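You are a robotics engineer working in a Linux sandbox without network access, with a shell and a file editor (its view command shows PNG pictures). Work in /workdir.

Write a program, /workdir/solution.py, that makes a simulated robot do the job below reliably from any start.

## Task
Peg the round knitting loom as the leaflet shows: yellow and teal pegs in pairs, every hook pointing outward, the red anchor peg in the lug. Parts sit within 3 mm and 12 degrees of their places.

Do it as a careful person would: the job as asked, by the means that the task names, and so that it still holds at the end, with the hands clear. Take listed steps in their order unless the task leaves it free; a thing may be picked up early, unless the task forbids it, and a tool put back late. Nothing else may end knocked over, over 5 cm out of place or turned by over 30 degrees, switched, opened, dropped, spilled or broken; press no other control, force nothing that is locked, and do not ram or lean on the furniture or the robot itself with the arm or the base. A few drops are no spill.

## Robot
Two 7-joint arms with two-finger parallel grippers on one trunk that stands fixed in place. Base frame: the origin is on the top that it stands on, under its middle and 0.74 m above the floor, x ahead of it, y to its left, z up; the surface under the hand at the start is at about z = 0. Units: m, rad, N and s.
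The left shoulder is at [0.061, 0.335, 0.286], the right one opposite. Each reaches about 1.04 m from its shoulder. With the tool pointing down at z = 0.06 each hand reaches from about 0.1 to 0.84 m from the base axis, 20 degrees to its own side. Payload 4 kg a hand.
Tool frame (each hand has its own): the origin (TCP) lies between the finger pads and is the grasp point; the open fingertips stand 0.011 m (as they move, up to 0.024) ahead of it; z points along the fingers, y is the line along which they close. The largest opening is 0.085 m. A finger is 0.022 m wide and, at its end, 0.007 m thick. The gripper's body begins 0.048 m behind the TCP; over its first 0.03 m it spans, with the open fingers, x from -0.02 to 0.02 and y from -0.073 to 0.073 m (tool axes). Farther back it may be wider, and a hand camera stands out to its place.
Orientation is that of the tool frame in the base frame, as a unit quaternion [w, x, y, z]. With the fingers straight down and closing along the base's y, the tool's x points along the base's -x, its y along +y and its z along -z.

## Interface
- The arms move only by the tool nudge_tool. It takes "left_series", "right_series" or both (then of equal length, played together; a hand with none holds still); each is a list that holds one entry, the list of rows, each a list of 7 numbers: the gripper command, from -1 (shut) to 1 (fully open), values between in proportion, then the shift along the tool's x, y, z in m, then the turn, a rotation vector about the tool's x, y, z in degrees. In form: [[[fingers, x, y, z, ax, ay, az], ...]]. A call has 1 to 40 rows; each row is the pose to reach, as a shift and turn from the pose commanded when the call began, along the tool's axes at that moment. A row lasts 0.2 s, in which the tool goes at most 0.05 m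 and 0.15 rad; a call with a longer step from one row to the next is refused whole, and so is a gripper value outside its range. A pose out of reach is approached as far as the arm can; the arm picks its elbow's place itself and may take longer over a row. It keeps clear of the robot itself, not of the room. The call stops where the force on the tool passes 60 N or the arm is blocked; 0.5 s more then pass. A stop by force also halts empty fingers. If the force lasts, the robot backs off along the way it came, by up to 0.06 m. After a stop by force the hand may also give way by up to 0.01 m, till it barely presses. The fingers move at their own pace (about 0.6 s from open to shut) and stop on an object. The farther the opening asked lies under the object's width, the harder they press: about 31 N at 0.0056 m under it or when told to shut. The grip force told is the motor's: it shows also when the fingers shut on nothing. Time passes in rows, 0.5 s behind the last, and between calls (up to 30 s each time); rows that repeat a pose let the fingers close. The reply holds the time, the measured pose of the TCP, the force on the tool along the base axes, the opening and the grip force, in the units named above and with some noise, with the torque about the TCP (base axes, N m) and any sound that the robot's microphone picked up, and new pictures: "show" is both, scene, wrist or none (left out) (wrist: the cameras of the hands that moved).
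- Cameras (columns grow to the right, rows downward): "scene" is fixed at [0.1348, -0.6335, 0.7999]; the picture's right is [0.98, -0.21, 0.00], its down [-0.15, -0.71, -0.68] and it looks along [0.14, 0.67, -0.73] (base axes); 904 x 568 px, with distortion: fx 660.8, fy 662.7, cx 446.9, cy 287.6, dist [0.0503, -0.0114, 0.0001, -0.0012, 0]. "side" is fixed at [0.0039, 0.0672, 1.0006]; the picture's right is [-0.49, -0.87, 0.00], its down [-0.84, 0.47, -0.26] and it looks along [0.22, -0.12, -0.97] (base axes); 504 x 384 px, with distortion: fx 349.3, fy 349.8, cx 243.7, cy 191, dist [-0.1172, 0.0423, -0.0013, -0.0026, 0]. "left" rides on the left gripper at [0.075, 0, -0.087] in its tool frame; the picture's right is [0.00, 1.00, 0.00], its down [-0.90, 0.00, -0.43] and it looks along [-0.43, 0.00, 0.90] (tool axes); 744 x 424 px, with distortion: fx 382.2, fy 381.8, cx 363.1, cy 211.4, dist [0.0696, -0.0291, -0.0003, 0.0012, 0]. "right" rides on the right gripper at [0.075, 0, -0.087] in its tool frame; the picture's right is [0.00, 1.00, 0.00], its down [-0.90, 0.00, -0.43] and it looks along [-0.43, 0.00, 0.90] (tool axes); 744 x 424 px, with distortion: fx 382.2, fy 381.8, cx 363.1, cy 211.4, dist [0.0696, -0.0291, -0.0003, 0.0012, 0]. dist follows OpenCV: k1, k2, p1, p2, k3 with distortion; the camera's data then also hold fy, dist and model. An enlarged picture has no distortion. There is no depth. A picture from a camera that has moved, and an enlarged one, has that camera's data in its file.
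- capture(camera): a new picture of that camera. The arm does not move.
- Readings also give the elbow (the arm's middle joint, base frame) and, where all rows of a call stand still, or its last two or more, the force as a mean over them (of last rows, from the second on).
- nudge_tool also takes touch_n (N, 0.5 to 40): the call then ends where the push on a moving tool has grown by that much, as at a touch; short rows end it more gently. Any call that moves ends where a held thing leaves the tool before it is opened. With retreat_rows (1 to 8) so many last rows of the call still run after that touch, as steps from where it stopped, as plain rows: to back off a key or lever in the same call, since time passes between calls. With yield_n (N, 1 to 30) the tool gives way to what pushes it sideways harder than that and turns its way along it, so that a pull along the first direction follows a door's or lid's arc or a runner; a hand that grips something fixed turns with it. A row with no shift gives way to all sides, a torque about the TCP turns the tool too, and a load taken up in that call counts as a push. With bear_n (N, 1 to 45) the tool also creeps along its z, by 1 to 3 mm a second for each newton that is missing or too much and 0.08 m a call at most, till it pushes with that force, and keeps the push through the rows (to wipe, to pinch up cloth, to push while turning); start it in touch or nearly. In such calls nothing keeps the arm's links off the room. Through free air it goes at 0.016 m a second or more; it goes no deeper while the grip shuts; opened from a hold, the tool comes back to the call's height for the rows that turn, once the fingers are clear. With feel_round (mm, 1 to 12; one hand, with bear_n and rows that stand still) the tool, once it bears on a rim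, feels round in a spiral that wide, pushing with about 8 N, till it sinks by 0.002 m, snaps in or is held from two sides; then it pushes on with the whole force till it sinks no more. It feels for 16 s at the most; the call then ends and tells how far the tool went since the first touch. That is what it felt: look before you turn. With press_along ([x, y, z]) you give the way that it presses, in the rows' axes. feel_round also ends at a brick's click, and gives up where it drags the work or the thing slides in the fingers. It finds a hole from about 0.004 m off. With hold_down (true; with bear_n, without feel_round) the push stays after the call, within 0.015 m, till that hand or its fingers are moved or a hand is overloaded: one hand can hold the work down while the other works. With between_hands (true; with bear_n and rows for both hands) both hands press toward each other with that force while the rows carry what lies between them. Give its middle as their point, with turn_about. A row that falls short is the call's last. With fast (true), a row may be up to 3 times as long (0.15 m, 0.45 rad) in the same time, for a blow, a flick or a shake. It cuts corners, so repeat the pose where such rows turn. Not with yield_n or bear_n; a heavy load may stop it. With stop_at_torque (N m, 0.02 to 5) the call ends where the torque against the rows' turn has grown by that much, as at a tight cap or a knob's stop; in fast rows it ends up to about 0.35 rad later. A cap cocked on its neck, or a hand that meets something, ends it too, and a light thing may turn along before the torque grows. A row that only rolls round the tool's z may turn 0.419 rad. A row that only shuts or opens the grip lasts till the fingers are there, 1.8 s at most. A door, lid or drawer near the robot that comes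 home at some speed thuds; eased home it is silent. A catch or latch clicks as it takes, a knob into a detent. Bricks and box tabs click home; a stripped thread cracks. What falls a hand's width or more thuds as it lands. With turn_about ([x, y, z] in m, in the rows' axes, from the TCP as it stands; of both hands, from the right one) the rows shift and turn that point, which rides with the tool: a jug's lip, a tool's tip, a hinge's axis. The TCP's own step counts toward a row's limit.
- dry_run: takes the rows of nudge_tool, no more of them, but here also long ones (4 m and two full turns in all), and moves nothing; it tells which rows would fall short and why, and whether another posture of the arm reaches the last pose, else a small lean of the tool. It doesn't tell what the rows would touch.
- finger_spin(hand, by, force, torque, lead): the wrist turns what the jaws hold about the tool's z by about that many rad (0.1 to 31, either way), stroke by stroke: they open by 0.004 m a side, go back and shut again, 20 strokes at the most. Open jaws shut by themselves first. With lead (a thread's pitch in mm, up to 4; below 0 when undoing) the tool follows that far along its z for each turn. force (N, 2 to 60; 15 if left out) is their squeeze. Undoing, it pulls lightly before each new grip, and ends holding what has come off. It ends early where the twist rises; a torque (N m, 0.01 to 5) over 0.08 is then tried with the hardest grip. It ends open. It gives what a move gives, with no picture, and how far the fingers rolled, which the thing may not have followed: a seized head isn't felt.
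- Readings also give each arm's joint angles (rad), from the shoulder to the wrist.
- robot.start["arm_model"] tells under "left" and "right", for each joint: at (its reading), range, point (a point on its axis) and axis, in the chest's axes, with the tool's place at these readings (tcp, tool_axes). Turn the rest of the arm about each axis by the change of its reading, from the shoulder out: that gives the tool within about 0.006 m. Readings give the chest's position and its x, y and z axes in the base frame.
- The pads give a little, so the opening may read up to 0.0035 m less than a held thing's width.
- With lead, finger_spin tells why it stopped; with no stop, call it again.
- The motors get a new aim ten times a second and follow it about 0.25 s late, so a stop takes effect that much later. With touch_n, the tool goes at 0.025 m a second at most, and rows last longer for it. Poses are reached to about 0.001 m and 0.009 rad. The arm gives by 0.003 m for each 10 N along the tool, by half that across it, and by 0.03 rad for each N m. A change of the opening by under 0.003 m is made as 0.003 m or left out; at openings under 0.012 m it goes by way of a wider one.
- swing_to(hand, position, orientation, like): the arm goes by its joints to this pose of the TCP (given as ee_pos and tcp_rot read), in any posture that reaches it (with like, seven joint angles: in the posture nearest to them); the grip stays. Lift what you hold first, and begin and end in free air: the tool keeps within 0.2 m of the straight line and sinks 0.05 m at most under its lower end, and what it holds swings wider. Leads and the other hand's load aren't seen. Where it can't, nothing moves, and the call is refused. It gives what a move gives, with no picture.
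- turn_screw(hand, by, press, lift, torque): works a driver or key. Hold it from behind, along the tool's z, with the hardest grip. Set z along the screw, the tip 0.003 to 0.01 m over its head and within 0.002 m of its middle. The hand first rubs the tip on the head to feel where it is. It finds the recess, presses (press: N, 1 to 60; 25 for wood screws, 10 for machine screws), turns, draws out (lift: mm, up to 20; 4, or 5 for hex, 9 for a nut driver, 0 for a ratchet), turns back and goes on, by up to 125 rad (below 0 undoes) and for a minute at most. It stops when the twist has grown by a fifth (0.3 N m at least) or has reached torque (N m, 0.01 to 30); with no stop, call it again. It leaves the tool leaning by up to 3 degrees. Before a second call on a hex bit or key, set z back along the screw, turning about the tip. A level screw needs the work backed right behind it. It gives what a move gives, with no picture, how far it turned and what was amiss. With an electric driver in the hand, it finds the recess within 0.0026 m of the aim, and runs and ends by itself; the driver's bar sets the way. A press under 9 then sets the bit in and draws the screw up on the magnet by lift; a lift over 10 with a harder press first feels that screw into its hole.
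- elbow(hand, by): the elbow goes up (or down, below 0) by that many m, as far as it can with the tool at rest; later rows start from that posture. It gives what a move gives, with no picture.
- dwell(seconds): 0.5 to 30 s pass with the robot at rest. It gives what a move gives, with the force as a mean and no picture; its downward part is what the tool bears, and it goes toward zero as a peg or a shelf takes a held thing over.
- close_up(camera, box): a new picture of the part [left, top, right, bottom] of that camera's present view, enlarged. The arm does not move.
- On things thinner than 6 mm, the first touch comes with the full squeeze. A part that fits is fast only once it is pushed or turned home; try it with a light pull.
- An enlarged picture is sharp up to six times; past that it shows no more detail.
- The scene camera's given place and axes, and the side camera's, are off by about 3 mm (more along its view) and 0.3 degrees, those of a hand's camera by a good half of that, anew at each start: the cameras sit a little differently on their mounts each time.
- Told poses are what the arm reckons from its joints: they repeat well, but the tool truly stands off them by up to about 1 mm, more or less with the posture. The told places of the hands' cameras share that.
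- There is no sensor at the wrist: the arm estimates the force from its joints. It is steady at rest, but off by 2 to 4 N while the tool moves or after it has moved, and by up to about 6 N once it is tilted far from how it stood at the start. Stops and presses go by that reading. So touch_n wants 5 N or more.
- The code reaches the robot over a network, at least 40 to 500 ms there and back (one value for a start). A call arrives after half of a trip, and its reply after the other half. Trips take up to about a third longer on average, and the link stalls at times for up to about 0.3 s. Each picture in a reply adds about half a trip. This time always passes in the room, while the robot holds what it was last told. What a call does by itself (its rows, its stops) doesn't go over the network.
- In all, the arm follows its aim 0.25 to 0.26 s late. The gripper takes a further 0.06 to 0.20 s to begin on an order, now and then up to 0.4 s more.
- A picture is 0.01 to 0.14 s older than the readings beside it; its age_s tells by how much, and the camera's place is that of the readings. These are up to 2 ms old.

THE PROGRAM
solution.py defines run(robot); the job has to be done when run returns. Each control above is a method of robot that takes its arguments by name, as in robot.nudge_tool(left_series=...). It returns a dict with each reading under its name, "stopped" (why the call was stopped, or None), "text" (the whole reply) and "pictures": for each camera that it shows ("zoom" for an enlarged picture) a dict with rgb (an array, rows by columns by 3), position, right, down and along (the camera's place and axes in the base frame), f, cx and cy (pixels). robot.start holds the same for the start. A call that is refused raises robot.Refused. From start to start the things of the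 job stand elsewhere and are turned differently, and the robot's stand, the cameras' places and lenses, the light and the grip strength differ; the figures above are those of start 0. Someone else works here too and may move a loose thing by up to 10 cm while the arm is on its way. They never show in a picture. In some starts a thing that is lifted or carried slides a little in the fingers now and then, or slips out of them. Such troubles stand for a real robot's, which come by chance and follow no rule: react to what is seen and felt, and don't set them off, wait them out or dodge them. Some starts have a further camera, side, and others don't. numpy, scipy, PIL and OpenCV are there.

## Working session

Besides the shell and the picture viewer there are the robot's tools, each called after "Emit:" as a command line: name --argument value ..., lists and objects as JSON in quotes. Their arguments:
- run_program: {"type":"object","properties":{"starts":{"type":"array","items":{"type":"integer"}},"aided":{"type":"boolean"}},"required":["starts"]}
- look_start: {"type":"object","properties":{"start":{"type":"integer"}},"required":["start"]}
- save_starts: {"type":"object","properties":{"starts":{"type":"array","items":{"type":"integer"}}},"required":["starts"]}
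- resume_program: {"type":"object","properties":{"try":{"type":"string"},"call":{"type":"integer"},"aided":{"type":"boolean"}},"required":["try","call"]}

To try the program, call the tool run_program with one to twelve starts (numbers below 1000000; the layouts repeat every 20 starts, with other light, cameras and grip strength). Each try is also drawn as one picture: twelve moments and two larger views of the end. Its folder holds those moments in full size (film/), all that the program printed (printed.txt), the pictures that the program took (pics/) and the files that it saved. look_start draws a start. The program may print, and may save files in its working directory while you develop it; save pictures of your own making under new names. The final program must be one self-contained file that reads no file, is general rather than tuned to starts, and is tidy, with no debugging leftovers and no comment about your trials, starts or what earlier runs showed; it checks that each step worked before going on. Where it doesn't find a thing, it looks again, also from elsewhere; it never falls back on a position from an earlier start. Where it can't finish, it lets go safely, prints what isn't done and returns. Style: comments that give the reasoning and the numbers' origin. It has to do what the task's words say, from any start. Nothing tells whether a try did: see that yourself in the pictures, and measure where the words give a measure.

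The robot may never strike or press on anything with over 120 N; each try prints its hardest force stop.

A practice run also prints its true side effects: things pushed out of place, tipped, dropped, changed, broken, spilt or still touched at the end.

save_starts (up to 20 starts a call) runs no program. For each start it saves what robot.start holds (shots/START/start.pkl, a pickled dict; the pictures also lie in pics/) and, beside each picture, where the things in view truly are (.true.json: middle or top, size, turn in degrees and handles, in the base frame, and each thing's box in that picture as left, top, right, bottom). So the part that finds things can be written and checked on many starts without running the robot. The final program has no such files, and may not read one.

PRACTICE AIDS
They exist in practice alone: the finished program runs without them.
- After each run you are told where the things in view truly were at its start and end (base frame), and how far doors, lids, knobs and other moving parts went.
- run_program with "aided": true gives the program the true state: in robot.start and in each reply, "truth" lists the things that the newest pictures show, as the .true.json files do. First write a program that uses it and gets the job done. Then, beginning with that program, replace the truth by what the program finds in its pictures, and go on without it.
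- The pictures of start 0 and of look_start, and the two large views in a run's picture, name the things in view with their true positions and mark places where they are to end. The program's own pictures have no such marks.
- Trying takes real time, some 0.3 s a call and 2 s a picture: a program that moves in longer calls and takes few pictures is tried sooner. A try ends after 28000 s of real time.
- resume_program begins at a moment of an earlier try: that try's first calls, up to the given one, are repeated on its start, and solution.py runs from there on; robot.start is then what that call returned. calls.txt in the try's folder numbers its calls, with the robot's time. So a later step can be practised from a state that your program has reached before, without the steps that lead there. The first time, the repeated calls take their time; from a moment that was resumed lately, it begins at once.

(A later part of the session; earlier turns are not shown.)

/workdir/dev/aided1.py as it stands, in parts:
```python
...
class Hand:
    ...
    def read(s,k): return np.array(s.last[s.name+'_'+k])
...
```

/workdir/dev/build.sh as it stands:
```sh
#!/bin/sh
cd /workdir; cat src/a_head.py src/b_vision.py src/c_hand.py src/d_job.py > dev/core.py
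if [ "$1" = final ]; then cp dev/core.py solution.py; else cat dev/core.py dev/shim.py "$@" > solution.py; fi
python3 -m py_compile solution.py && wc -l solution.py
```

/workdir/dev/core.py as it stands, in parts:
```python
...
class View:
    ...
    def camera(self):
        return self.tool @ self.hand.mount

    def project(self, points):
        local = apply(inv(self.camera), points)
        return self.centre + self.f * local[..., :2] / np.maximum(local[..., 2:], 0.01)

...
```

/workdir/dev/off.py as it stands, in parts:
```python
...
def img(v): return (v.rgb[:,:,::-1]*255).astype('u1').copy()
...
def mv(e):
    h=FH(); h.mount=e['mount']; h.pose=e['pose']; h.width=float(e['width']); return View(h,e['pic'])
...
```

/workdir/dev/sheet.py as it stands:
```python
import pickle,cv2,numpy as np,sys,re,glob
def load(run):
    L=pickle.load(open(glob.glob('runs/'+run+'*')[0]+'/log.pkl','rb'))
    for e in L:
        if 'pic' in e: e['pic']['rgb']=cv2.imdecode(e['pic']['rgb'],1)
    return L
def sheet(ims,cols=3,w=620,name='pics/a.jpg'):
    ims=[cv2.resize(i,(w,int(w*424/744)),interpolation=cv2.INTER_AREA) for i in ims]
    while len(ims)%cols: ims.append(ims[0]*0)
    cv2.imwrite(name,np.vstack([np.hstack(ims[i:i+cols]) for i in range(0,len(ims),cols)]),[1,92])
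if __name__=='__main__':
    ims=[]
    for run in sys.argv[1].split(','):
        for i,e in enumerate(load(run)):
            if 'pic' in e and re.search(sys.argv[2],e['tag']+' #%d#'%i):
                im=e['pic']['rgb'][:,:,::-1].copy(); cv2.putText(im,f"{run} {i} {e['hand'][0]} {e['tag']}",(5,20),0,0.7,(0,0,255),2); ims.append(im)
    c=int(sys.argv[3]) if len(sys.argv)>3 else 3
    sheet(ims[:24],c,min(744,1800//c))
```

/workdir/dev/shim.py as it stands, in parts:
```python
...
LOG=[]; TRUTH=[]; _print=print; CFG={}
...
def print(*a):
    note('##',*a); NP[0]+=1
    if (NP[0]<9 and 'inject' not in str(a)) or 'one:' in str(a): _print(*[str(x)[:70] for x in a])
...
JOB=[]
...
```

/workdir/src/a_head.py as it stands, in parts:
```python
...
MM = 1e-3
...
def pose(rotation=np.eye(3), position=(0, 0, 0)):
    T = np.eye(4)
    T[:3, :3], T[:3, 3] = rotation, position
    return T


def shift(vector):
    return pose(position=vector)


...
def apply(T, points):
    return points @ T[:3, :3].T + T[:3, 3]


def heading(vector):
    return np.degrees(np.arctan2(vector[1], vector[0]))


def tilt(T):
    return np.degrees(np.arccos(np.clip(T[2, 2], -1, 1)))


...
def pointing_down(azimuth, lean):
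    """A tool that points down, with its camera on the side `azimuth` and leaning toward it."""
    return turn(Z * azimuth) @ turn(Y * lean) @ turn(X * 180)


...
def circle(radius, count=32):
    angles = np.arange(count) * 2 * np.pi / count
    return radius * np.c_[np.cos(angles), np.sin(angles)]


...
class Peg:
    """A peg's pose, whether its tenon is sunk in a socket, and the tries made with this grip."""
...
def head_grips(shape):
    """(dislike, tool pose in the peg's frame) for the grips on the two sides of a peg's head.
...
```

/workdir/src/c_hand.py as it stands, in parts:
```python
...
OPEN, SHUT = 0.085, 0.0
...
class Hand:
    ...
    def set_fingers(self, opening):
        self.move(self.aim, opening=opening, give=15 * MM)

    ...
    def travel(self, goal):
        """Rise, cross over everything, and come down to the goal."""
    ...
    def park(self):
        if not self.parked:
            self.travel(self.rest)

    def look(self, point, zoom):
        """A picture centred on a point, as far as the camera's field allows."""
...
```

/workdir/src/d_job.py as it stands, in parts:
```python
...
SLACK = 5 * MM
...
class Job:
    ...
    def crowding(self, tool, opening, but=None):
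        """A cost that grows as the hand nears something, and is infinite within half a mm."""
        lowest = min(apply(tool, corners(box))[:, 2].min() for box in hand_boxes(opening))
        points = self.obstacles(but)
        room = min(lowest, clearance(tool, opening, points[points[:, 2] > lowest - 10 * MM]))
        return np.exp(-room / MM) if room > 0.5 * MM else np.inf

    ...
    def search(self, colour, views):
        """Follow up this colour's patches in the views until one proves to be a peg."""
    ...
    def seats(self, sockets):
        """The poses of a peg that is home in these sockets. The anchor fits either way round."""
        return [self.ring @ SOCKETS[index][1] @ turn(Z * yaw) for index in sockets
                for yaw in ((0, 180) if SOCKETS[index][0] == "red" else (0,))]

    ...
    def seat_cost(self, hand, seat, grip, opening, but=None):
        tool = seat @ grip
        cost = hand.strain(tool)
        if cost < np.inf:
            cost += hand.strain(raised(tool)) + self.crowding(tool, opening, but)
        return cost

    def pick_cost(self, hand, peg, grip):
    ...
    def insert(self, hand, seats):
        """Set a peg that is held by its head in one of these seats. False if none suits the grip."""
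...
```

```bash
cd /workdir && wc -l runs/012_start12/calls.txt; head -5 runs/012_start12/calls.txt | cut -c1-300; awk '{print}' runs/012_start12/calls.txt | grep -n -E " (9[0-5][0-9])\.[0-9]" | cut -c1-260 | head -40; cat runs/012_start12/printed.txt | head -30 | cut -c1-250
```

```text
620 runs/012_start12/calls.txt
1 7.0 s swing_to
2 17.1 s swing_to
3 17.3 s close_up
4 19.2 s swing_to
5 19.4 s close_up
424:424 909.0 s nudge_tool
425:425 914.2 s swing_to
426:426 915.6 s nudge_tool
427:427 915.8 s close_up
428:428 918.2 s nudge_tool
429:429 919.6 s nudge_tool
430:430 921.0 s nudge_tool
431:431 926.2 s nudge_tool
432:432 930.9 s nudge_tool
433:433 932.5 s nudge_tool
434:434 935.0 s swing_to
435:435 936.2 s nudge_tool
436:436 936.3 s close_up
437:437 939.1 s nudge_tool
438:438 940.4 s nudge_tool
439:439 941.6 s nudge_tool
440:440 943.0 s nudge_tool
441:441 944.7 s nudge_tool
442:442 950.1 s swing_to
443:443 953.3 s nudge_tool
444:444 953.5 s close_up
445:445 954.8 s nudge_tool
446:446 955.0 s close_up
447:447 956.1 s nudge_tool
448:448 958.2 s nudge_tool
449:449 959.8 s nudge_tool
laid down
Setback: stopped in row 18 (left hand): the held thing left the tool; the comma
Not done: 1 yellow not set.
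```

```bash
cd /workdir && cp solution.py dev/last_hook_solution.py && cat > solution.py <<'EOF'
import numpy as np
def run(robot):
    s=robot.start
    np.set_printoptions(precision=3,suppress=True,linewidth=200)
    print(s['text'][:900])
    r=robot.dwell(seconds=0.5)
    for k in r:
        if k not in('text','pictures','truth'): print(k,r[k])
    for c in ('scene','side','left','right'):
        try: robot.capture(camera=c)
        except Exception as e: print(c,e)
EOF
```

```text
(no output)
```

Emit:
resume_program --try "012_start12" --call 431

```text
start 12: the program ran to its end; ended at 928 s after 5 calls; force stops 0; side effects: lm peg is still touched; picture: runs/013_start12/film.png
truly, at the start (base frame, m): loom peg middle [0.24, -0.25, 0.042], turned -90.0 degrees; loom peg middle [0.24, 0.145, 0.042], turned -90.0 degrees; loom peg middle [0.31, 0.145, 0.042], turned -90.0 degrees; loom peg middle [0.31, -0.205, 0.042], turned -90.0 degrees; loom peg middle [0.31, 0.235, 0.042], turned -90.0 degrees; loom peg middle [0.31, -0.25, 0.042], turned -90.0 degrees; loom peg middle [0.24, 0.19, 0.042], turned -90.0 degrees; loom peg middle [0.24, -0.205, 0.042], turned -90.0 degrees; loom peg middle [0.31, -0.295, 0.042], turned -90.0 degrees; loom peg middle [0.24, 0.235, 0.042], turned -90.0 degrees; loom peg middle [0.24, -0.295, 0.042], turned -90.0 degrees; loom peg middle [0.31, 0.19, 0.042], turned -90.0 degrees; anchor peg middle [0.434, -0.034, 0.03], turned 6.0 degrees; knitting loom leaflet middle [0.635, -0.03, 0.133], turned -90.0 degrees; loom project board middle [0.357, -0.03, 0.014], turned -90.0 degrees; loom ring middle [0.298, -0.03, 0.02], turned -90.0 degrees
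truly, at the end (base frame, m): loom peg middle [0.265, -0.077, 0.046], turned -45.0 degrees; loom peg middle [0.329, 0.034, 0.046], turned 165.0 degrees; loom peg middle [0.31, 0.145, 0.042], turned -90.0 degrees; loom peg middle [0.31, -0.205, 0.042], turned -90.0 degrees; loom peg middle [0.376, -0.047, 0.046], turned 75.0 degrees; loom peg middle [0.359, -0.077, 0.046], turned 45.0 degrees; loom peg middle [0.24, 0.19, 0.042], turned -90.0 degrees; loom peg middle [0.24, -0.205, 0.042], turned -90.0 degrees; loom peg middle [0.295, 0.034, 0.046], turned -165.0 degrees; loom peg middle [0.333, -0.011, 0.015], turned -133.0 degrees; loom peg middle [0.24, -0.295, 0.042], turned -90.0 degrees; loom peg middle [0.341, 0.107, 0.144], turned 151.0 degrees; anchor peg middle [0.434, -0.034, 0.03], turned 6.0 degrees; loom ring middle [0.298, -0.03, 0.02], turned -90.0 degrees; loom project board middle [0.357, -0.03, 0.014], turned -90.0 degrees; knitting loom leaflet middle [0.635, -0.03, 0.133], turned -90.0 degrees
clock: 926.2
left_ee_pos: [0.3354, 0.1157, 0.1666]
left_tcp_rot: [0.158, 0.97, 0.013, -0.184]
left_contact_force: [0.9, 1.1, -1.4]
left_torque: [0.14, 0.46, 0.07]
left_grip_width: 0.0121
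left_grasp_force: 27.1
left_joint angles: [-0.14, 0.534, -0.614, 1.904, -0.176, 1.0, -0.353]
left_elbow: [0.2681, 0.366, 0.6499]
right_ee_pos: [0.3598, -0.4198, 0.2801]
right_tcp_rot: [0.0, 1.0, 0.0, -0.001]
right_contact_force: [-0.4, 1.9, -0.1]
right_torque: [-0.17, 0.02, -0.05]
right_grip_width: 0.0851
right_grasp_force: 0.1
right_joint angles: [-0.215, 0.049, 0.084, 1.901, -0.005, 1.194, 0.302]
right_elbow: [0.08, -0.34, 0.7059]
left joints allow a turn about the tool's z of: [4.887, -3.142]
chest position: [0.0, -0.0001, 0.2857]
chest axes: [[1.0, 0.0, 0.0], [0.0, 1.0, 0.0], [0.0, 0.0, 1.0]]
stopped None
clock 927.4
left_ee_pos [0.3351, 0.1157, 0.1662]
left_tcp_rot [0.157, 0.97, 0.014, -0.184]
left_contact_force [0.8, 0.8, -1.5]
left_mean force [0.89, 0.81, -1.48]
left_torque [0.14, 0.47, 0.02]
left_grip_width 0.0121
left_grasp_force 26.8
left_joint angles [-0.136, 0.534, -0.613, 1.904, -0.176, 0.998, -0.356]
left_elbow [0.2679, 0.365, 0.6499]
right_ee_pos [0.3598, -0.4199, 0.2802]
right_tcp_rot [0.0, 1.0, 0.0, -0.001]
right_contact_force [-0.4, 1.8, 0.0]
right_mean force [-0.41, 1.85, -0.04]
right_torque [-0.16, 0.03, -0.06]
right_grip_width 0.0851
right_grasp_force 0.1
right_joint angles [-0.215, 0.049, 0.084, 1.901, -0.005, 1.194, 0.302]
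right_elbow [0.08, -0.34, 0.7059]
chest position [0.0, -0.0001, 0.2857]
chest axes [[1.0, 0.0, 0.0], [0.0, 1.0, 0.0], [0.0, 0.0, 1.0]]
```

Emit:
resume_program --try "012_start12" --call 440

```text
start 12: the program ran to its end; ended at 945 s after 5 calls; force stops 0; side effects: lm peg is still touched; picture: runs/014_start12/film.png
truly, at the start (base frame, m): loom peg middle [0.24, -0.25, 0.042], turned -90.0 degrees; loom peg middle [0.24, 0.145, 0.042], turned -90.0 degrees; loom peg middle [0.31, 0.145, 0.042], turned -90.0 degrees; loom peg middle [0.31, -0.205, 0.042], turned -90.0 degrees; loom peg middle [0.31, 0.235, 0.042], turned -90.0 degrees; loom peg middle [0.31, -0.25, 0.042], turned -90.0 degrees; loom peg middle [0.24, 0.19, 0.042], turned -90.0 degrees; loom peg middle [0.24, -0.205, 0.042], turned -90.0 degrees; loom peg middle [0.31, -0.295, 0.042], turned -90.0 degrees; loom peg middle [0.24, 0.235, 0.042], turned -90.0 degrees; loom peg middle [0.24, -0.295, 0.042], turned -90.0 degrees; loom peg middle [0.31, 0.19, 0.042], turned -90.0 degrees; anchor peg middle [0.434, -0.034, 0.03], turned 6.0 degrees; knitting loom leaflet middle [0.635, -0.03, 0.133], turned -90.0 degrees; loom project board middle [0.357, -0.03, 0.014], turned -90.0 degrees; loom ring middle [0.298, -0.03, 0.02], turned -90.0 degrees
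truly, at the end (base frame, m): loom peg middle [0.265, -0.077, 0.046], turned -45.0 degrees; loom peg middle [0.329, 0.034, 0.046], turned 165.0 degrees; loom peg middle [0.31, 0.145, 0.042], turned -90.0 degrees; loom peg middle [0.31, -0.205, 0.042], turned -90.0 degrees; loom peg middle [0.376, -0.047, 0.046], turned 75.0 degrees; loom peg middle [0.359, -0.077, 0.046], turned 45.0 degrees; loom peg middle [0.24, 0.19, 0.042], turned -90.0 degrees; loom peg middle [0.24, -0.205, 0.042], turned -90.0 degrees; loom peg middle [0.295, 0.034, 0.046], turned -165.0 degrees; loom peg middle [0.333, -0.011, 0.015], turned -133.0 degrees; loom peg middle [0.24, -0.295, 0.042], turned -90.0 degrees; loom peg middle [0.358, 0.0, 0.239], turned -86.0 degrees; anchor peg middle [0.434, -0.034, 0.03], turned 6.0 degrees; loom ring middle [0.298, -0.03, 0.02], turned -90.0 degrees; loom project board middle [0.357, -0.03, 0.014], turned -90.0 degrees; knitting loom leaflet middle [0.635, -0.03, 0.133], turned -90.0 degrees
clock: 943.0
left_ee_pos: [0.3752, 0.0303, 0.2504]
left_tcp_rot: [-0.441, -0.424, 0.752, -0.245]
left_contact_force: [0.8, -1.4, -1.4]
left_torque: [0.03, 0.38, -0.31]
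left_grip_width: 0.0176
left_grasp_force: 0.1
left_joint angles: [-0.55, 1.187, -1.45, 1.733, 0.14, 0.984, 1.424]
left_elbow: [0.3851, 0.542, 0.4499]
right_ee_pos: [0.3516, -0.015, 0.2692]
right_tcp_rot: [-0.225, 0.97, 0.047, -0.078]
right_contact_force: [1.3, 2.1, 1.1]
right_torque: [-0.25, 0.09, 0.24]
right_grip_width: 0.0131
right_grasp_force: 27.1
right_joint angles: [0.419, 0.274, -0.079, 1.787, -0.524, 1.084, -0.15]
right_elbow: [0.166, -0.289, 0.6909]
left joints allow a turn about the tool's z of: [2.618, -5.411]
the left upper arm leant on something, up to 67 N
chest position: [0.0, 0.0, 0.2857]
chest axes: [[1.0, 0.0002, 0.0], [-0.0002, 1.0, 0.0001], [0.0, -0.0001, 1.0]]
hardest press of base, trunk or arm so far
stopped None
clock 944.2
left_ee_pos [0.3753, 0.0303, 0.2504]
left_tcp_rot [-0.441, -0.425, 0.752, -0.246]
left_contact_force [0.7, -1.4, -1.4]
left_mean force [0.71, -1.34, -1.36]
left_torque [0.04, 0.37, -0.29]
left_grip_width 0.0176
left_grasp_force 0.1
left_joint angles [-0.552, 1.187, -1.45, 1.733, 0.14, 0.984, 1.424]
left_elbow [0.3851, 0.542, 0.4499]
right_ee_pos [0.3516, -0.0152, 0.2692]
right_tcp_rot [-0.226, 0.97, 0.046, -0.078]
right_contact_force [1.4, 2.1, 1.0]
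right_mean force [1.35, 2.08, 1.01]
right_torque [-0.24, 0.1, 0.24]
right_grip_width 0.0131
right_grasp_force 26.7
right_joint angles [0.419, 0.274, -0.079, 1.789, -0.524, 1.084, -0.15]
right_elbow [0.166, -0.289, 0.6909]
the left upper arm leant on something, up to 6 N 
chest position [0.0, -0.0001, 0.2857]
chest axes [[1.0, 0.0, 0.0], [0.0, 1.0, 0.0001], [0.0, -0.0001, 1.0]]
hardest press of base, trunk or arm so far 64 N
stops so far 1
```

```bash
cd /workdir && ls runs/014_start12/pics runs/014_start12/film | head -30; python3 - <<'EOF'
import cv2,glob,numpy as np
f=sorted(glob.glob('runs/014_start12/pics/*scene*.png'))[-1]; a=cv2.imread(f); print(f)
g=sorted(glob.glob('runs/014_start12/pics/*side*.png'))
ims=[a]
if g: ims.append(cv2.resize(cv2.imread(g[-1]),(int(504*568/384),568)))
cv2.imwrite('pics/a.jpg',np.hstack(ims))
EOF
```

```text
runs/014_start12/film:
00_921s.png
01_921s.png
02_921s.png
03_944s.png
04_944s.png
05_944s.png
06_944s.png
07_944s.png
08_944s.png
09_945s.png
10_945s.png
11_945s.png

runs/014_start12/pics:
496_scene.json
496_scene.png
497_side.json
497_side.png
498_left.json
498_left.png
499_right.json
499_right.png
runs/014_start12/pics/496_scene.png
```

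View /workdir/runs/014_start12/film.png

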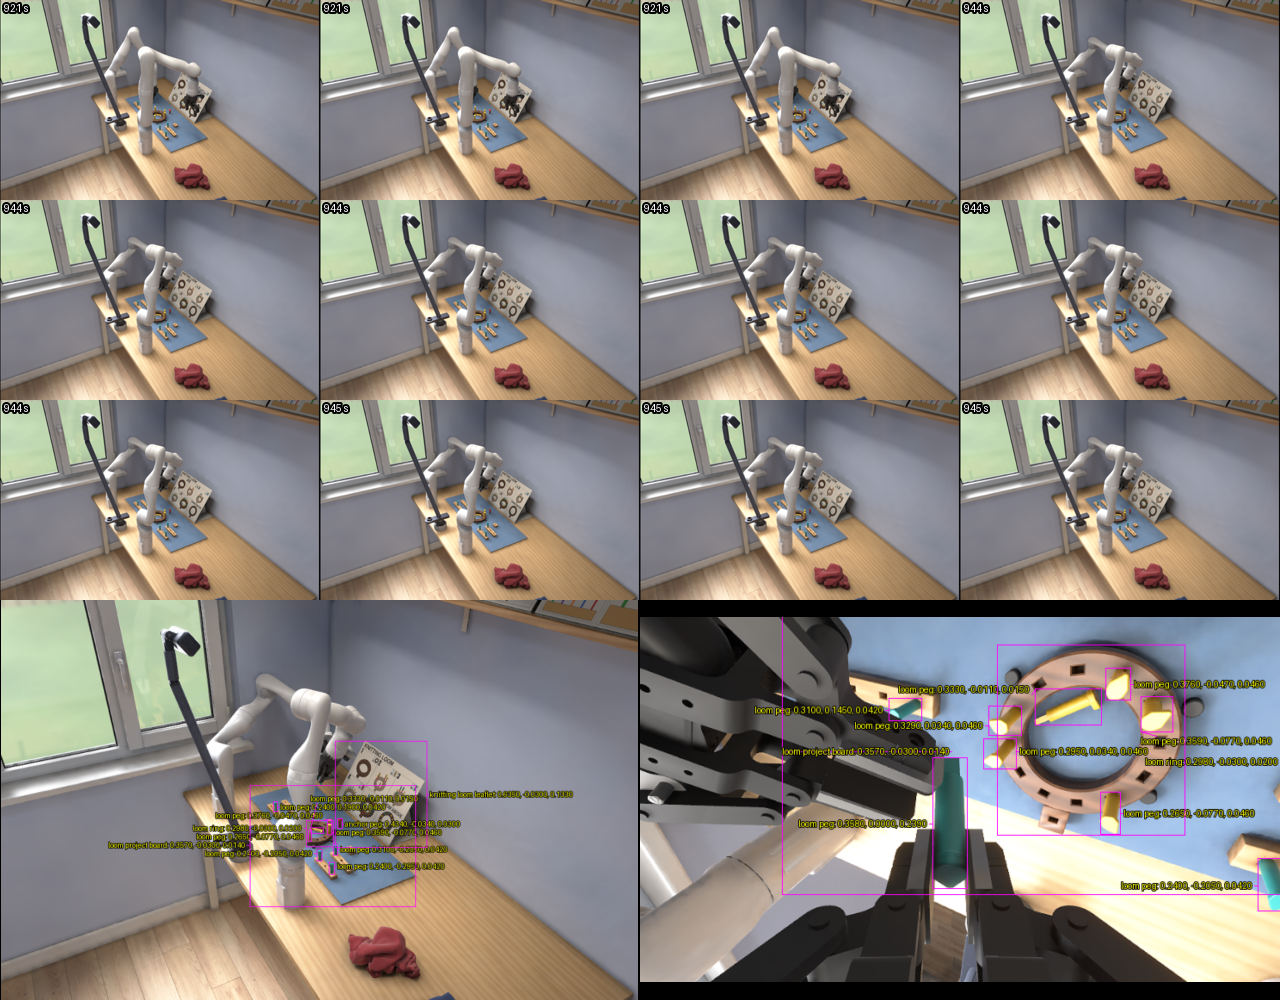

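```bash
cd /workdir && tail -32 runs/012_start14/notes.txt | cut -c1-200; grep -n -B4 "met something" runs/012_start14/notes.txt | cut -c1-200
```

```text
  ring [-0.3  0.7 -0.2  0.  -0.  -0.1]
  #132 held 0.96 [-0.4  0.1  0.1  0.1  0.3  0. ] w 12.9 truth-est [ 0.7 -0.9  0.4] tilt 1/0 yaw 0
  push True lag [ 0.3  0.4 -0.1]
  ring [-0.6  0.8  0.3  0.  -0.   0.1]
  seated [ 0.1 -0.2 -0.6 -0.   0.2 -0.1] truth-est [ 0.1 -0.4  0.6] tilt 0/0 yaw 0
plan 0.1s None t=1127
plan 8.1s None t=1127
plan 0.1s None t=1127
plan 8.4s None t=1127
plan 0.3s None t=1127
  #134 remeasure yellow 0.96 [ 0.6  0.7  0.1  0.3 -1.   1.7] truth-est [ 0.6 -1.   0.6] tilt 0/0 yaw 0
  #134 remeasure yellow 0.92 [ 0.1 -0.8 -0.4 -0.3  0.1  0. ] truth-est [ 0.2 -0.8  1. ] tilt 0/0 yaw 0
  #134 remeasure yellow 0.94 [-0.8 -0.1 -0.8 -0.2  0.8 -1. ] truth-est [ 0.7 -1.6  0.9] tilt 0/0 yaw 0
  #134 remeasure yellow 0.97 [-0.2 -1.1 -0.5 -0.3 -0.2  0.1] truth-est [ 0.3 -1.7  1.1] tilt 0/0 yaw 0
  #134 remeasure yellow 0.94 [ 0.5  0.1  0.   0.1 -0.4  0.9] truth-est [ 0.7 -0.8  0.6] tilt 0/0 yaw -1
  #134 remeasure teal 0.95 [ 0.3 -0.5 -0.4 -0.3  0.   2.4] truth-est [ 0.2 -0.9  0.8] tilt 0/0 yaw -1
  #134 remeasure teal 0.97 [ 0.1  0.   0.2 -0.4 -0.9  0.5] truth-est [ 0.2 -0.6  1. ] tilt 0/0 yaw 0
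  #134 remeasure teal 0.97 [-0.9 -0.6 -0.7  0.2  0.9 -0.3] truth-est [ 0.8 -1.4  1.1] tilt 0/0 yaw 0
  #134 remeasure teal 0.98 [-0.4  0.7  0.1  0.2  0.1  1.3] truth-est [ 0.5 -1.   0.3] tilt 0/0 yaw -1
  #134 remeasure teal 0.94 [-0.3  1.   0.1  0.2  0.1 -0.7] truth-est [ 0.8 -0.9  0.5] tilt 0/0 yaw 0
plan 0.1s None t=1169
plan 8.5s None t=1169
plan 0.1s None t=1169
plan 8.0s None t=1169
plan 0.3s None t=1169
plan 0.1s None t=1169
plan 7.9s None t=1169
plan 0.1s None t=1169
plan 8.0s None t=1169
plan 0.3s None t=1169
## Not done: 1 yellow, 1 teal, 1 red not set.
cpu 242
114-  handover plan 0.1s None
115-  handover plan 0.1s None
116-plan 7.6s ('left', 'yellow', array([245.4,  88.2,  15.5]), 'grip', array([20.9,  1.5, 52. ]), 90, -174, 'seat', []) t=663
117-  #87 remeasure yellow 0.94 [ 2.3  0.2  2.3  0.3 -6.1  0.9] truth-est [-2.7  0.5  1.2] tilt 88/93 yaw 70
118:## Setback: the fingers met something on their way to a yellow peg
--
124-  handover plan 0.1s None
125-  handover plan 0.1s None
126-plan 7.8s ('left', 'yellow', array([245.5,  88. ,  15.3]), 'grip', array([20.9,  1.5, 52. ]), 90, -176, 'seat', []) t=715
127-  #92 remeasure yellow 0.94 [ 3.2  0.3  2.1  0.5 -6.9  1.4] truth-est [-2.5  0.7  0.9] tilt 88/94 yaw 68
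128:## Setback: the fingers met something on their way to a yellow peg
```

View /workdir/runs/012_start14/film.png

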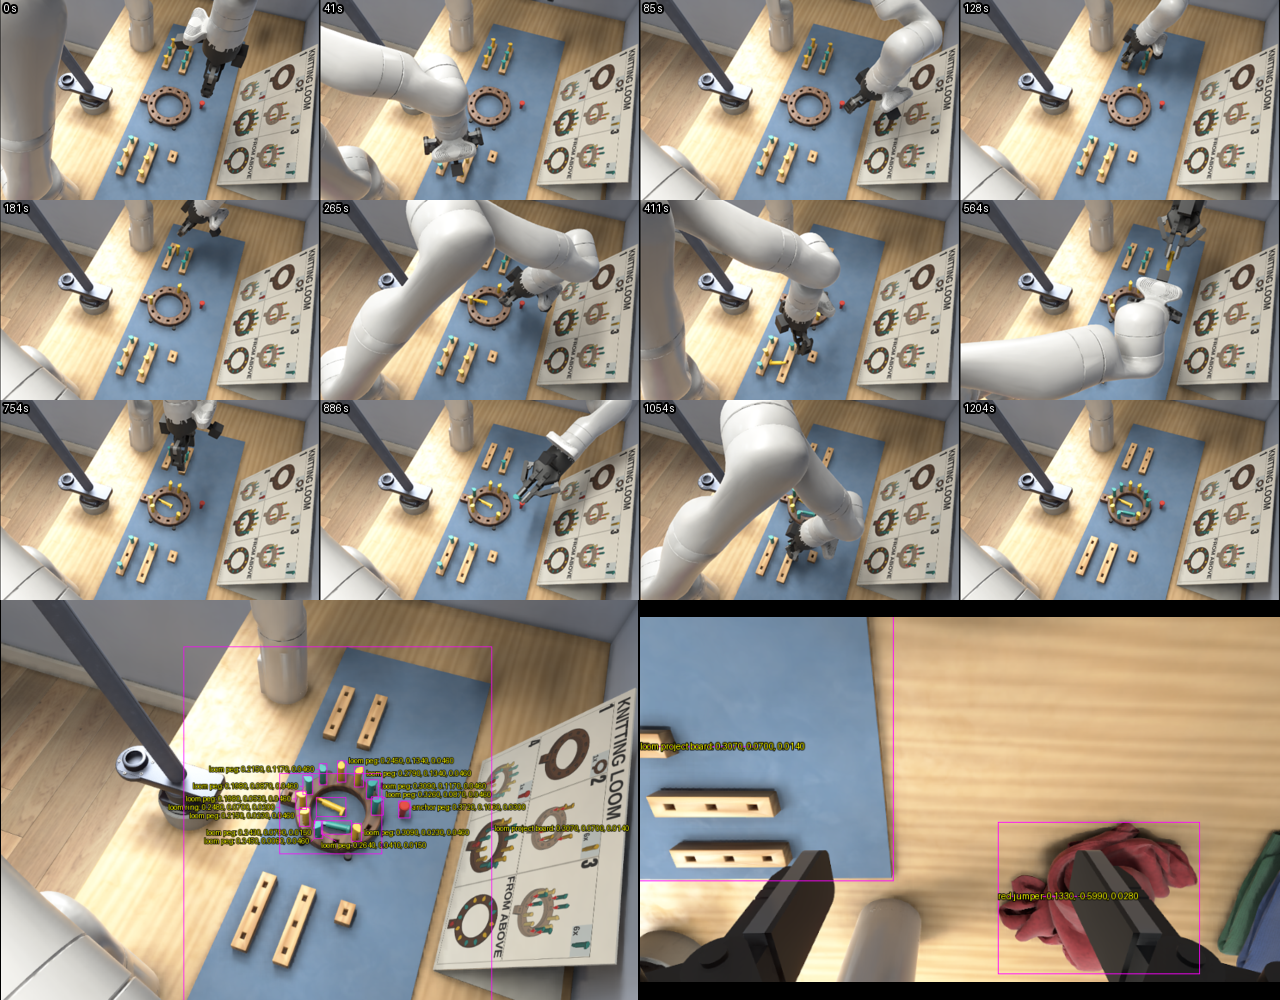

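```bash
cd /workdir && ls shots | tr '\n' ' '; cat > dev/state.py <<'EOF'
"""offline Job from a log entry; and a resume hook generator"""
import sys,pickle,types,base64,glob,re
sys.path.insert(0,'dev')
from sheet import load,sheet
for _f in ('a_head','b_vision','c_hand','d_job'): exec(compile(open(f'src/{_f}.py').read(),_f,'exec'))
np.set_printoptions(precision=2,suppress=True,linewidth=200)
def start_of(run):
    n=int(re.search(r'start(\d+)',run).group(1))%20
    return pickle.load(open(f'shots/{n}/start.pkl','rb'))
def job_at(run,i=-1,L=None):
    L=L or load(run); e=L[i]; job=Job(types.SimpleNamespace(start=start_of(run)))
    job.ring=e['ring']; job.pegs=[Peg(*p) for p in e['pegs']]; job.survey_due=False
    for h in job.hands:
        h.mount=[x['mount'] for x in L if x['hand']==h.name][-1]
    return job,L
def resume_hook(run,i=-1,out='dev/hook_resume.py'):
    job,L=job_at(run,i); s=start_of(run)
    keep=dict(arm_model={k:{a:np.asarray(b).tolist() for a,b in v.items() if not isinstance(b,(str,dict))} for k,v in s['arm_model'].items() if k in('left','right')},
              lens={n:{k:float(s['pictures'][n][k]) for k in('f','cx','cy')} for n in('left','right')},
              mounts=[h.mount.tolist() for h in job.hands],ring=job.ring.tolist(),pegs=[(p.colour,p.pose.tolist(),bool(p.sunk)) for p in job.pegs])
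    open(out,'w').write(f'''
STATE={keep!r}
_Job=Job.__init__
def _init(self,robot):
    class P:
        start=dict(robot.start,arm_model=STATE['arm_model'],pictures={{n:dict(v,rgb=np.zeros((424,744,3))) for n,v in STATE['lens'].items()}})
        def __getattr__(s,k): return getattr(robot,k)
    _Job(self,P())
    self.ring=np.array(STATE['ring']); self.survey_due=False
    self.pegs=[Peg(c,np.array(T),s) for c,T,s in STATE['pegs']]
    for h,m in zip(self.hands,STATE['mounts']): h.mount=np.array(m); h.opening=OPEN if h.width>0.08 else float(h.width)
Job.__init__=_init
''')
if __name__=='__main__': resume_hook(sys.argv[1],int(sys.argv[2]) if len(sys.argv)>2 else -1)
EOF
cat > /tmp/a.py <<'EOF'
exec(open('dev/state.py').read().split("if __name__")[0])
job,L=job_at('012_start14')
a=[p for p in job.pegs if p.colour=='red'][0]; print(a.pose[:3,3]*1e3,heading(a.pose[:,0]))
for d,g in head_grips(a.shape):
    T=a.pose@g
    print(round(heading(g[:,0])),round(180-tilt(g)),round(g[2,3]*1e3),'crowd pick %.2f'%job.crowding(T,a.shape.width+SLACK,a),[ '%.2f'%job.pick_cost(h,a,g) for h in job.hands],['%.2f'%job.seat_cost(h,s,g,a.shape.width+SLACK,a) for h in job.hands for s in job.seats([12])])
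print(start_of('012_start14')['arm_model']['left'].keys())
EOF
python3 /tmp/a.py; tail -3 runs/012_start14/calls.txt
```

```text
0 1 10 11 12 13 14 15 16 17 18 19 2 3 4 5 6 7 8 9 [372.16 105.88   8.54] -72.54077333172312
180 25 42 crowd pick inf ['inf', 'inf'] ['inf', '0.60', 'inf', '0.11']
180 12 42 crowd pick inf ['inf', 'inf'] ['0.43', '0.40', '0.38', '0.06']
180 0 42 crowd pick inf ['inf', 'inf'] ['0.18', '0.18', '0.01', '0.01']
180 25 47 crowd pick inf ['inf', 'inf'] ['inf', '0.50', 'inf', '0.02']
180 12 47 crowd pick inf ['inf', 'inf'] ['0.18', '0.32', '0.13', '0.00']
180 0 47 crowd pick inf ['inf', 'inf'] ['0.17', '0.17', '0.01', '0.01']
180 25 52 crowd pick inf ['inf', 'inf'] ['0.52', '0.49', '0.51', '0.03']
180 12 52 crowd pick inf ['inf', 'inf'] ['0.08', '0.31', '0.03', '0.00']
180 0 52 crowd pick inf ['inf', 'inf'] ['0.15', '0.15', '0.00', '0.00']
0 25 42 crowd pick inf ['inf', 'inf'] ['0.60', 'inf', '0.11', 'inf']
0 12 42 crowd pick inf ['inf', 'inf'] ['0.40', '0.43', '0.06', '0.38']
0 0 42 crowd pick inf ['inf', 'inf'] ['0.18', '0.18', '0.01', '0.01']
0 25 47 crowd pick inf ['inf', 'inf'] ['0.50', 'inf', '0.02', 'inf']
0 12 47 crowd pick inf ['inf', 'inf'] ['0.32', '0.18', '0.00', '0.13']
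0 0 47 crowd pick inf ['inf', 'inf'] ['0.17', '0.17', '0.01', '0.01']
0 25 52 crowd pick inf ['inf', 'inf'] ['0.49', '0.52', '0.03', '0.51']
0 12 52 crowd pick inf ['inf', 'inf'] ['0.31', '0.08', '0.00', '0.03']
0 0 52 crowd pick inf ['inf', 'inf'] ['0.15', '0.15', '0.00', '0.00']
dict_keys(['at', 'range', 'point', 'axis', 'slides', 'tcp', 'tool_axes'])
519 1169.7 s swing_to
520 1169.9 s close_up
521 1204.2 s swing_to
```

```bash
cd /workdir && cat > /tmp/exp.py <<'EOF'
def run(robot):
    job=Job(robot); JOB[:]=[job]; L,R=job.hands
    R.park()
    T=shift([0.36,0.1,0.25])@pointing_down(90,0)
    L.travel(T)
    R.travel(shift([0.36,-0.12,0.25])@pointing_down(-90,45))
    for w in (0.017,0.0):
        L.set_fingers(w); R.look(apply(T,-Z*0.04),1.8)
    L.set_fingers(0.017)
    L.travel(shift([0.36,0.1,0.25])@pointing_down(0,0)); R.look(apply(T,-Z*0.04),1.8)
    pickle.dump(LOG,open('log.pkl','wb'))
EOF
sh dev/build.sh /tmp/exp.py
python3 - <<'EOF'
import json,glob,numpy as np
for n in range(20):
    T={}
    for f in glob.glob(f'shots/{n}/pics/*.true.json')+glob.glob(f'shots/{n}/*.true.json'):
        j=json.load(open(f))
        for t in (j if isinstance(j,list) else j.get('things',[])): T[t['name']]=t
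    if n==0: print(T.get('anchor peg'))
    try:
        a,r=T['anchor peg'],T['loom ring']; k='centre' if 'centre' in a else 'middle'
        d=(np.array(a[k])-r[k]-[.014,0,0])*1e3; print(n,np.round(np.array(r[k][:2])*1e3+[14,0]),d[:2].round(),'R',round(np.hypot(*d[:2])),'bearing',round(np.degrees(np.arctan2(d[1],d[0]))),'yaw',a.get('yaw'))
    except Exception as e: print(n,e,list(T))
EOF
```

```text
1462 solution.py
{'name': 'anchor peg', 'centre': [0.443, -0.259, 0.03], 'size': [0.019, 0.019, 0.042], 'yaw': 86.0, 'tilt': 0, 'foot_top_z': [0.009, 0.051], 'box': [-20, 99, -11, 107]}
0 [312. -30.] [ 131. -229.] R 264 bearing -60 yaw 86.0
1 [ 312. -130.] [  98. -191.] R 215 bearing -63 yaw 7.0
2 [312. -30.] [128.  27.] R 131 bearing 12 yaw 174.0
3 [312. -30.] [114. -17.] R 115 bearing -8 yaw -133.0
4 [312. -80.] [  44. -230.] R 234 bearing -79 yaw 8.0
5 [312. -30.] [  51. -111.] R 122 bearing -65 yaw -97.0
6 [262.  70.] [  91. -147.] R 173 bearing -58 yaw 84.0
7 [262.  70.] [  33. -160.] R 163 bearing -78 yaw -41.0
8 [ 312. -130.] [ 163. -200.] R 258 bearing -51 yaw 1.0
9 [312.  20.] [  55. -111.] R 124 bearing -64 yaw 61.0
10 [312. -30.] [143.  32.] R 147 bearing 13 yaw -40.0
11 [312. -30.] [146.  -6.] R 146 bearing -2 yaw 25.0
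12 [312. -30.] [122.  -4.] R 122 bearing -2 yaw 6.0
13 [262. -30.] [117.  25.] R 120 bearing 12 yaw -18.0
14 [262.  70.] [110.  36.] R 116 bearing 18 yaw -165.0
15 [312. -80.] [ 109. -157.] R 191 bearing -55 yaw -152.0
16 [312. -80.] [  38. -201.] R 205 bearing -79 yaw -14.0
17 [262. -80.] [ 162. -191.] R 250 bearing -50 yaw 146.0
18 [312. -30.] [113. 158.] R 194 bearing 54 yaw -136.0
19 [312. -30.] [116.  -4.] R 116 bearing -2 yaw -5.0
```

Emit:
run_program --starts '[0]' --aided true

```text
start 0: the program ran to its end; ended at 39 s after 10 calls; force stops 0; side effects: none; picture: runs/015_start0/film.png
truly, at the start (base frame, m): loom peg middle [0.24, -0.25, 0.042], turned -90.0 degrees; loom peg middle [0.24, 0.145, 0.042], turned -90.0 degrees; loom peg middle [0.31, 0.145, 0.042], turned -90.0 degrees; loom peg middle [0.31, -0.205, 0.042], turned -90.0 degrees; loom peg middle [0.31, 0.235, 0.042], turned -90.0 degrees; loom peg middle [0.31, -0.25, 0.042], turned -90.0 degrees; loom peg middle [0.24, 0.19, 0.042], turned -90.0 degrees; loom peg middle [0.24, -0.205, 0.042], turned -90.0 degrees; loom peg middle [0.31, -0.295, 0.042], turned -90.0 degrees; loom peg middle [0.24, 0.235, 0.042], turned -90.0 degrees; loom peg middle [0.24, -0.295, 0.042], turned -90.0 degrees; loom peg middle [0.31, 0.19, 0.042], turned -90.0 degrees; anchor peg middle [0.443, -0.259, 0.03], turned 86.0 degrees; knitting loom leaflet middle [0.635, -0.03, 0.133], turned -90.0 degrees; loom project board middle [0.357, -0.03, 0.014], turned -90.0 degrees; loom ring middle [0.298, -0.03, 0.02], turned -90.0 degrees
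truly, at the end (base frame, m): loom peg middle [0.24, -0.25, 0.042], turned -90.0 degrees; loom peg middle [0.24, 0.145, 0.042], turned -90.0 degrees; loom peg middle [0.31, 0.145, 0.042], turned -90.0 degrees; loom peg middle [0.31, -0.205, 0.042], turned -90.0 degrees; loom peg middle [0.31, 0.235, 0.042], turned -90.0 degrees; loom peg middle [0.31, -0.25, 0.042], turned -90.0 degrees; loom peg middle [0.24, 0.19, 0.042], turned -90.0 degrees; loom peg middle [0.24, -0.205, 0.042], turned -90.0 degrees; loom peg middle [0.31, -0.295, 0.042], turned -90.0 degrees; loom peg middle [0.24, 0.235, 0.042], turned -90.0 degrees; loom peg middle [0.24, -0.295, 0.042], turned -90.0 degrees; loom peg middle [0.31, 0.19, 0.042], turned -90.0 degrees; anchor peg middle [0.443, -0.259, 0.03], turned 86.0 degrees; loom ring middle [0.298, -0.03, 0.02], turned -90.0 degrees; loom project board middle [0.357, -0.03, 0.014], turned -90.0 degrees; knitting loom leaflet middle [0.635, -0.03, 0.133], turned -90.0 degrees
```

```bash
cd /workdir && cat > /tmp/a.py <<'EOF'
exec(open('dev/off.py').read())
L=load('015_start0'); ims=[]
for k,e in enumerate(L):
    v=mv(e); im=cv2.resize(img(v),None,fx=1.3,fy=1.3); T,w,_=e['other']; print(w)
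    for z in range(-90,31,10):
        for y in range(-70,71,10):
            p=np.array([[13,y,z]])*MM if k<2 else np.array([[y,-40,z]])*MM
            if k<2 and (apply(inv(T),v.camera[:3,3])[0]<0): p[:,0]*=-1
            u=v.project(apply(T,p))[0]*1.3
            cv2.circle(im,(int(u[0]),int(u[1])),2,(0,0,255) if (y==0 or z==0) else (0,255,255) if(y%50==0 or z%50==0) else (0,255,0),-1)
    ims.append(im)
cv2.imwrite('pics/a.jpg',np.vstack(ims[:2]))
cv2.imwrite('pics/b.jpg',ims[2])
EOF
python3 /tmp/a.py
```

```text
0.0168
0.0
0.0168
```

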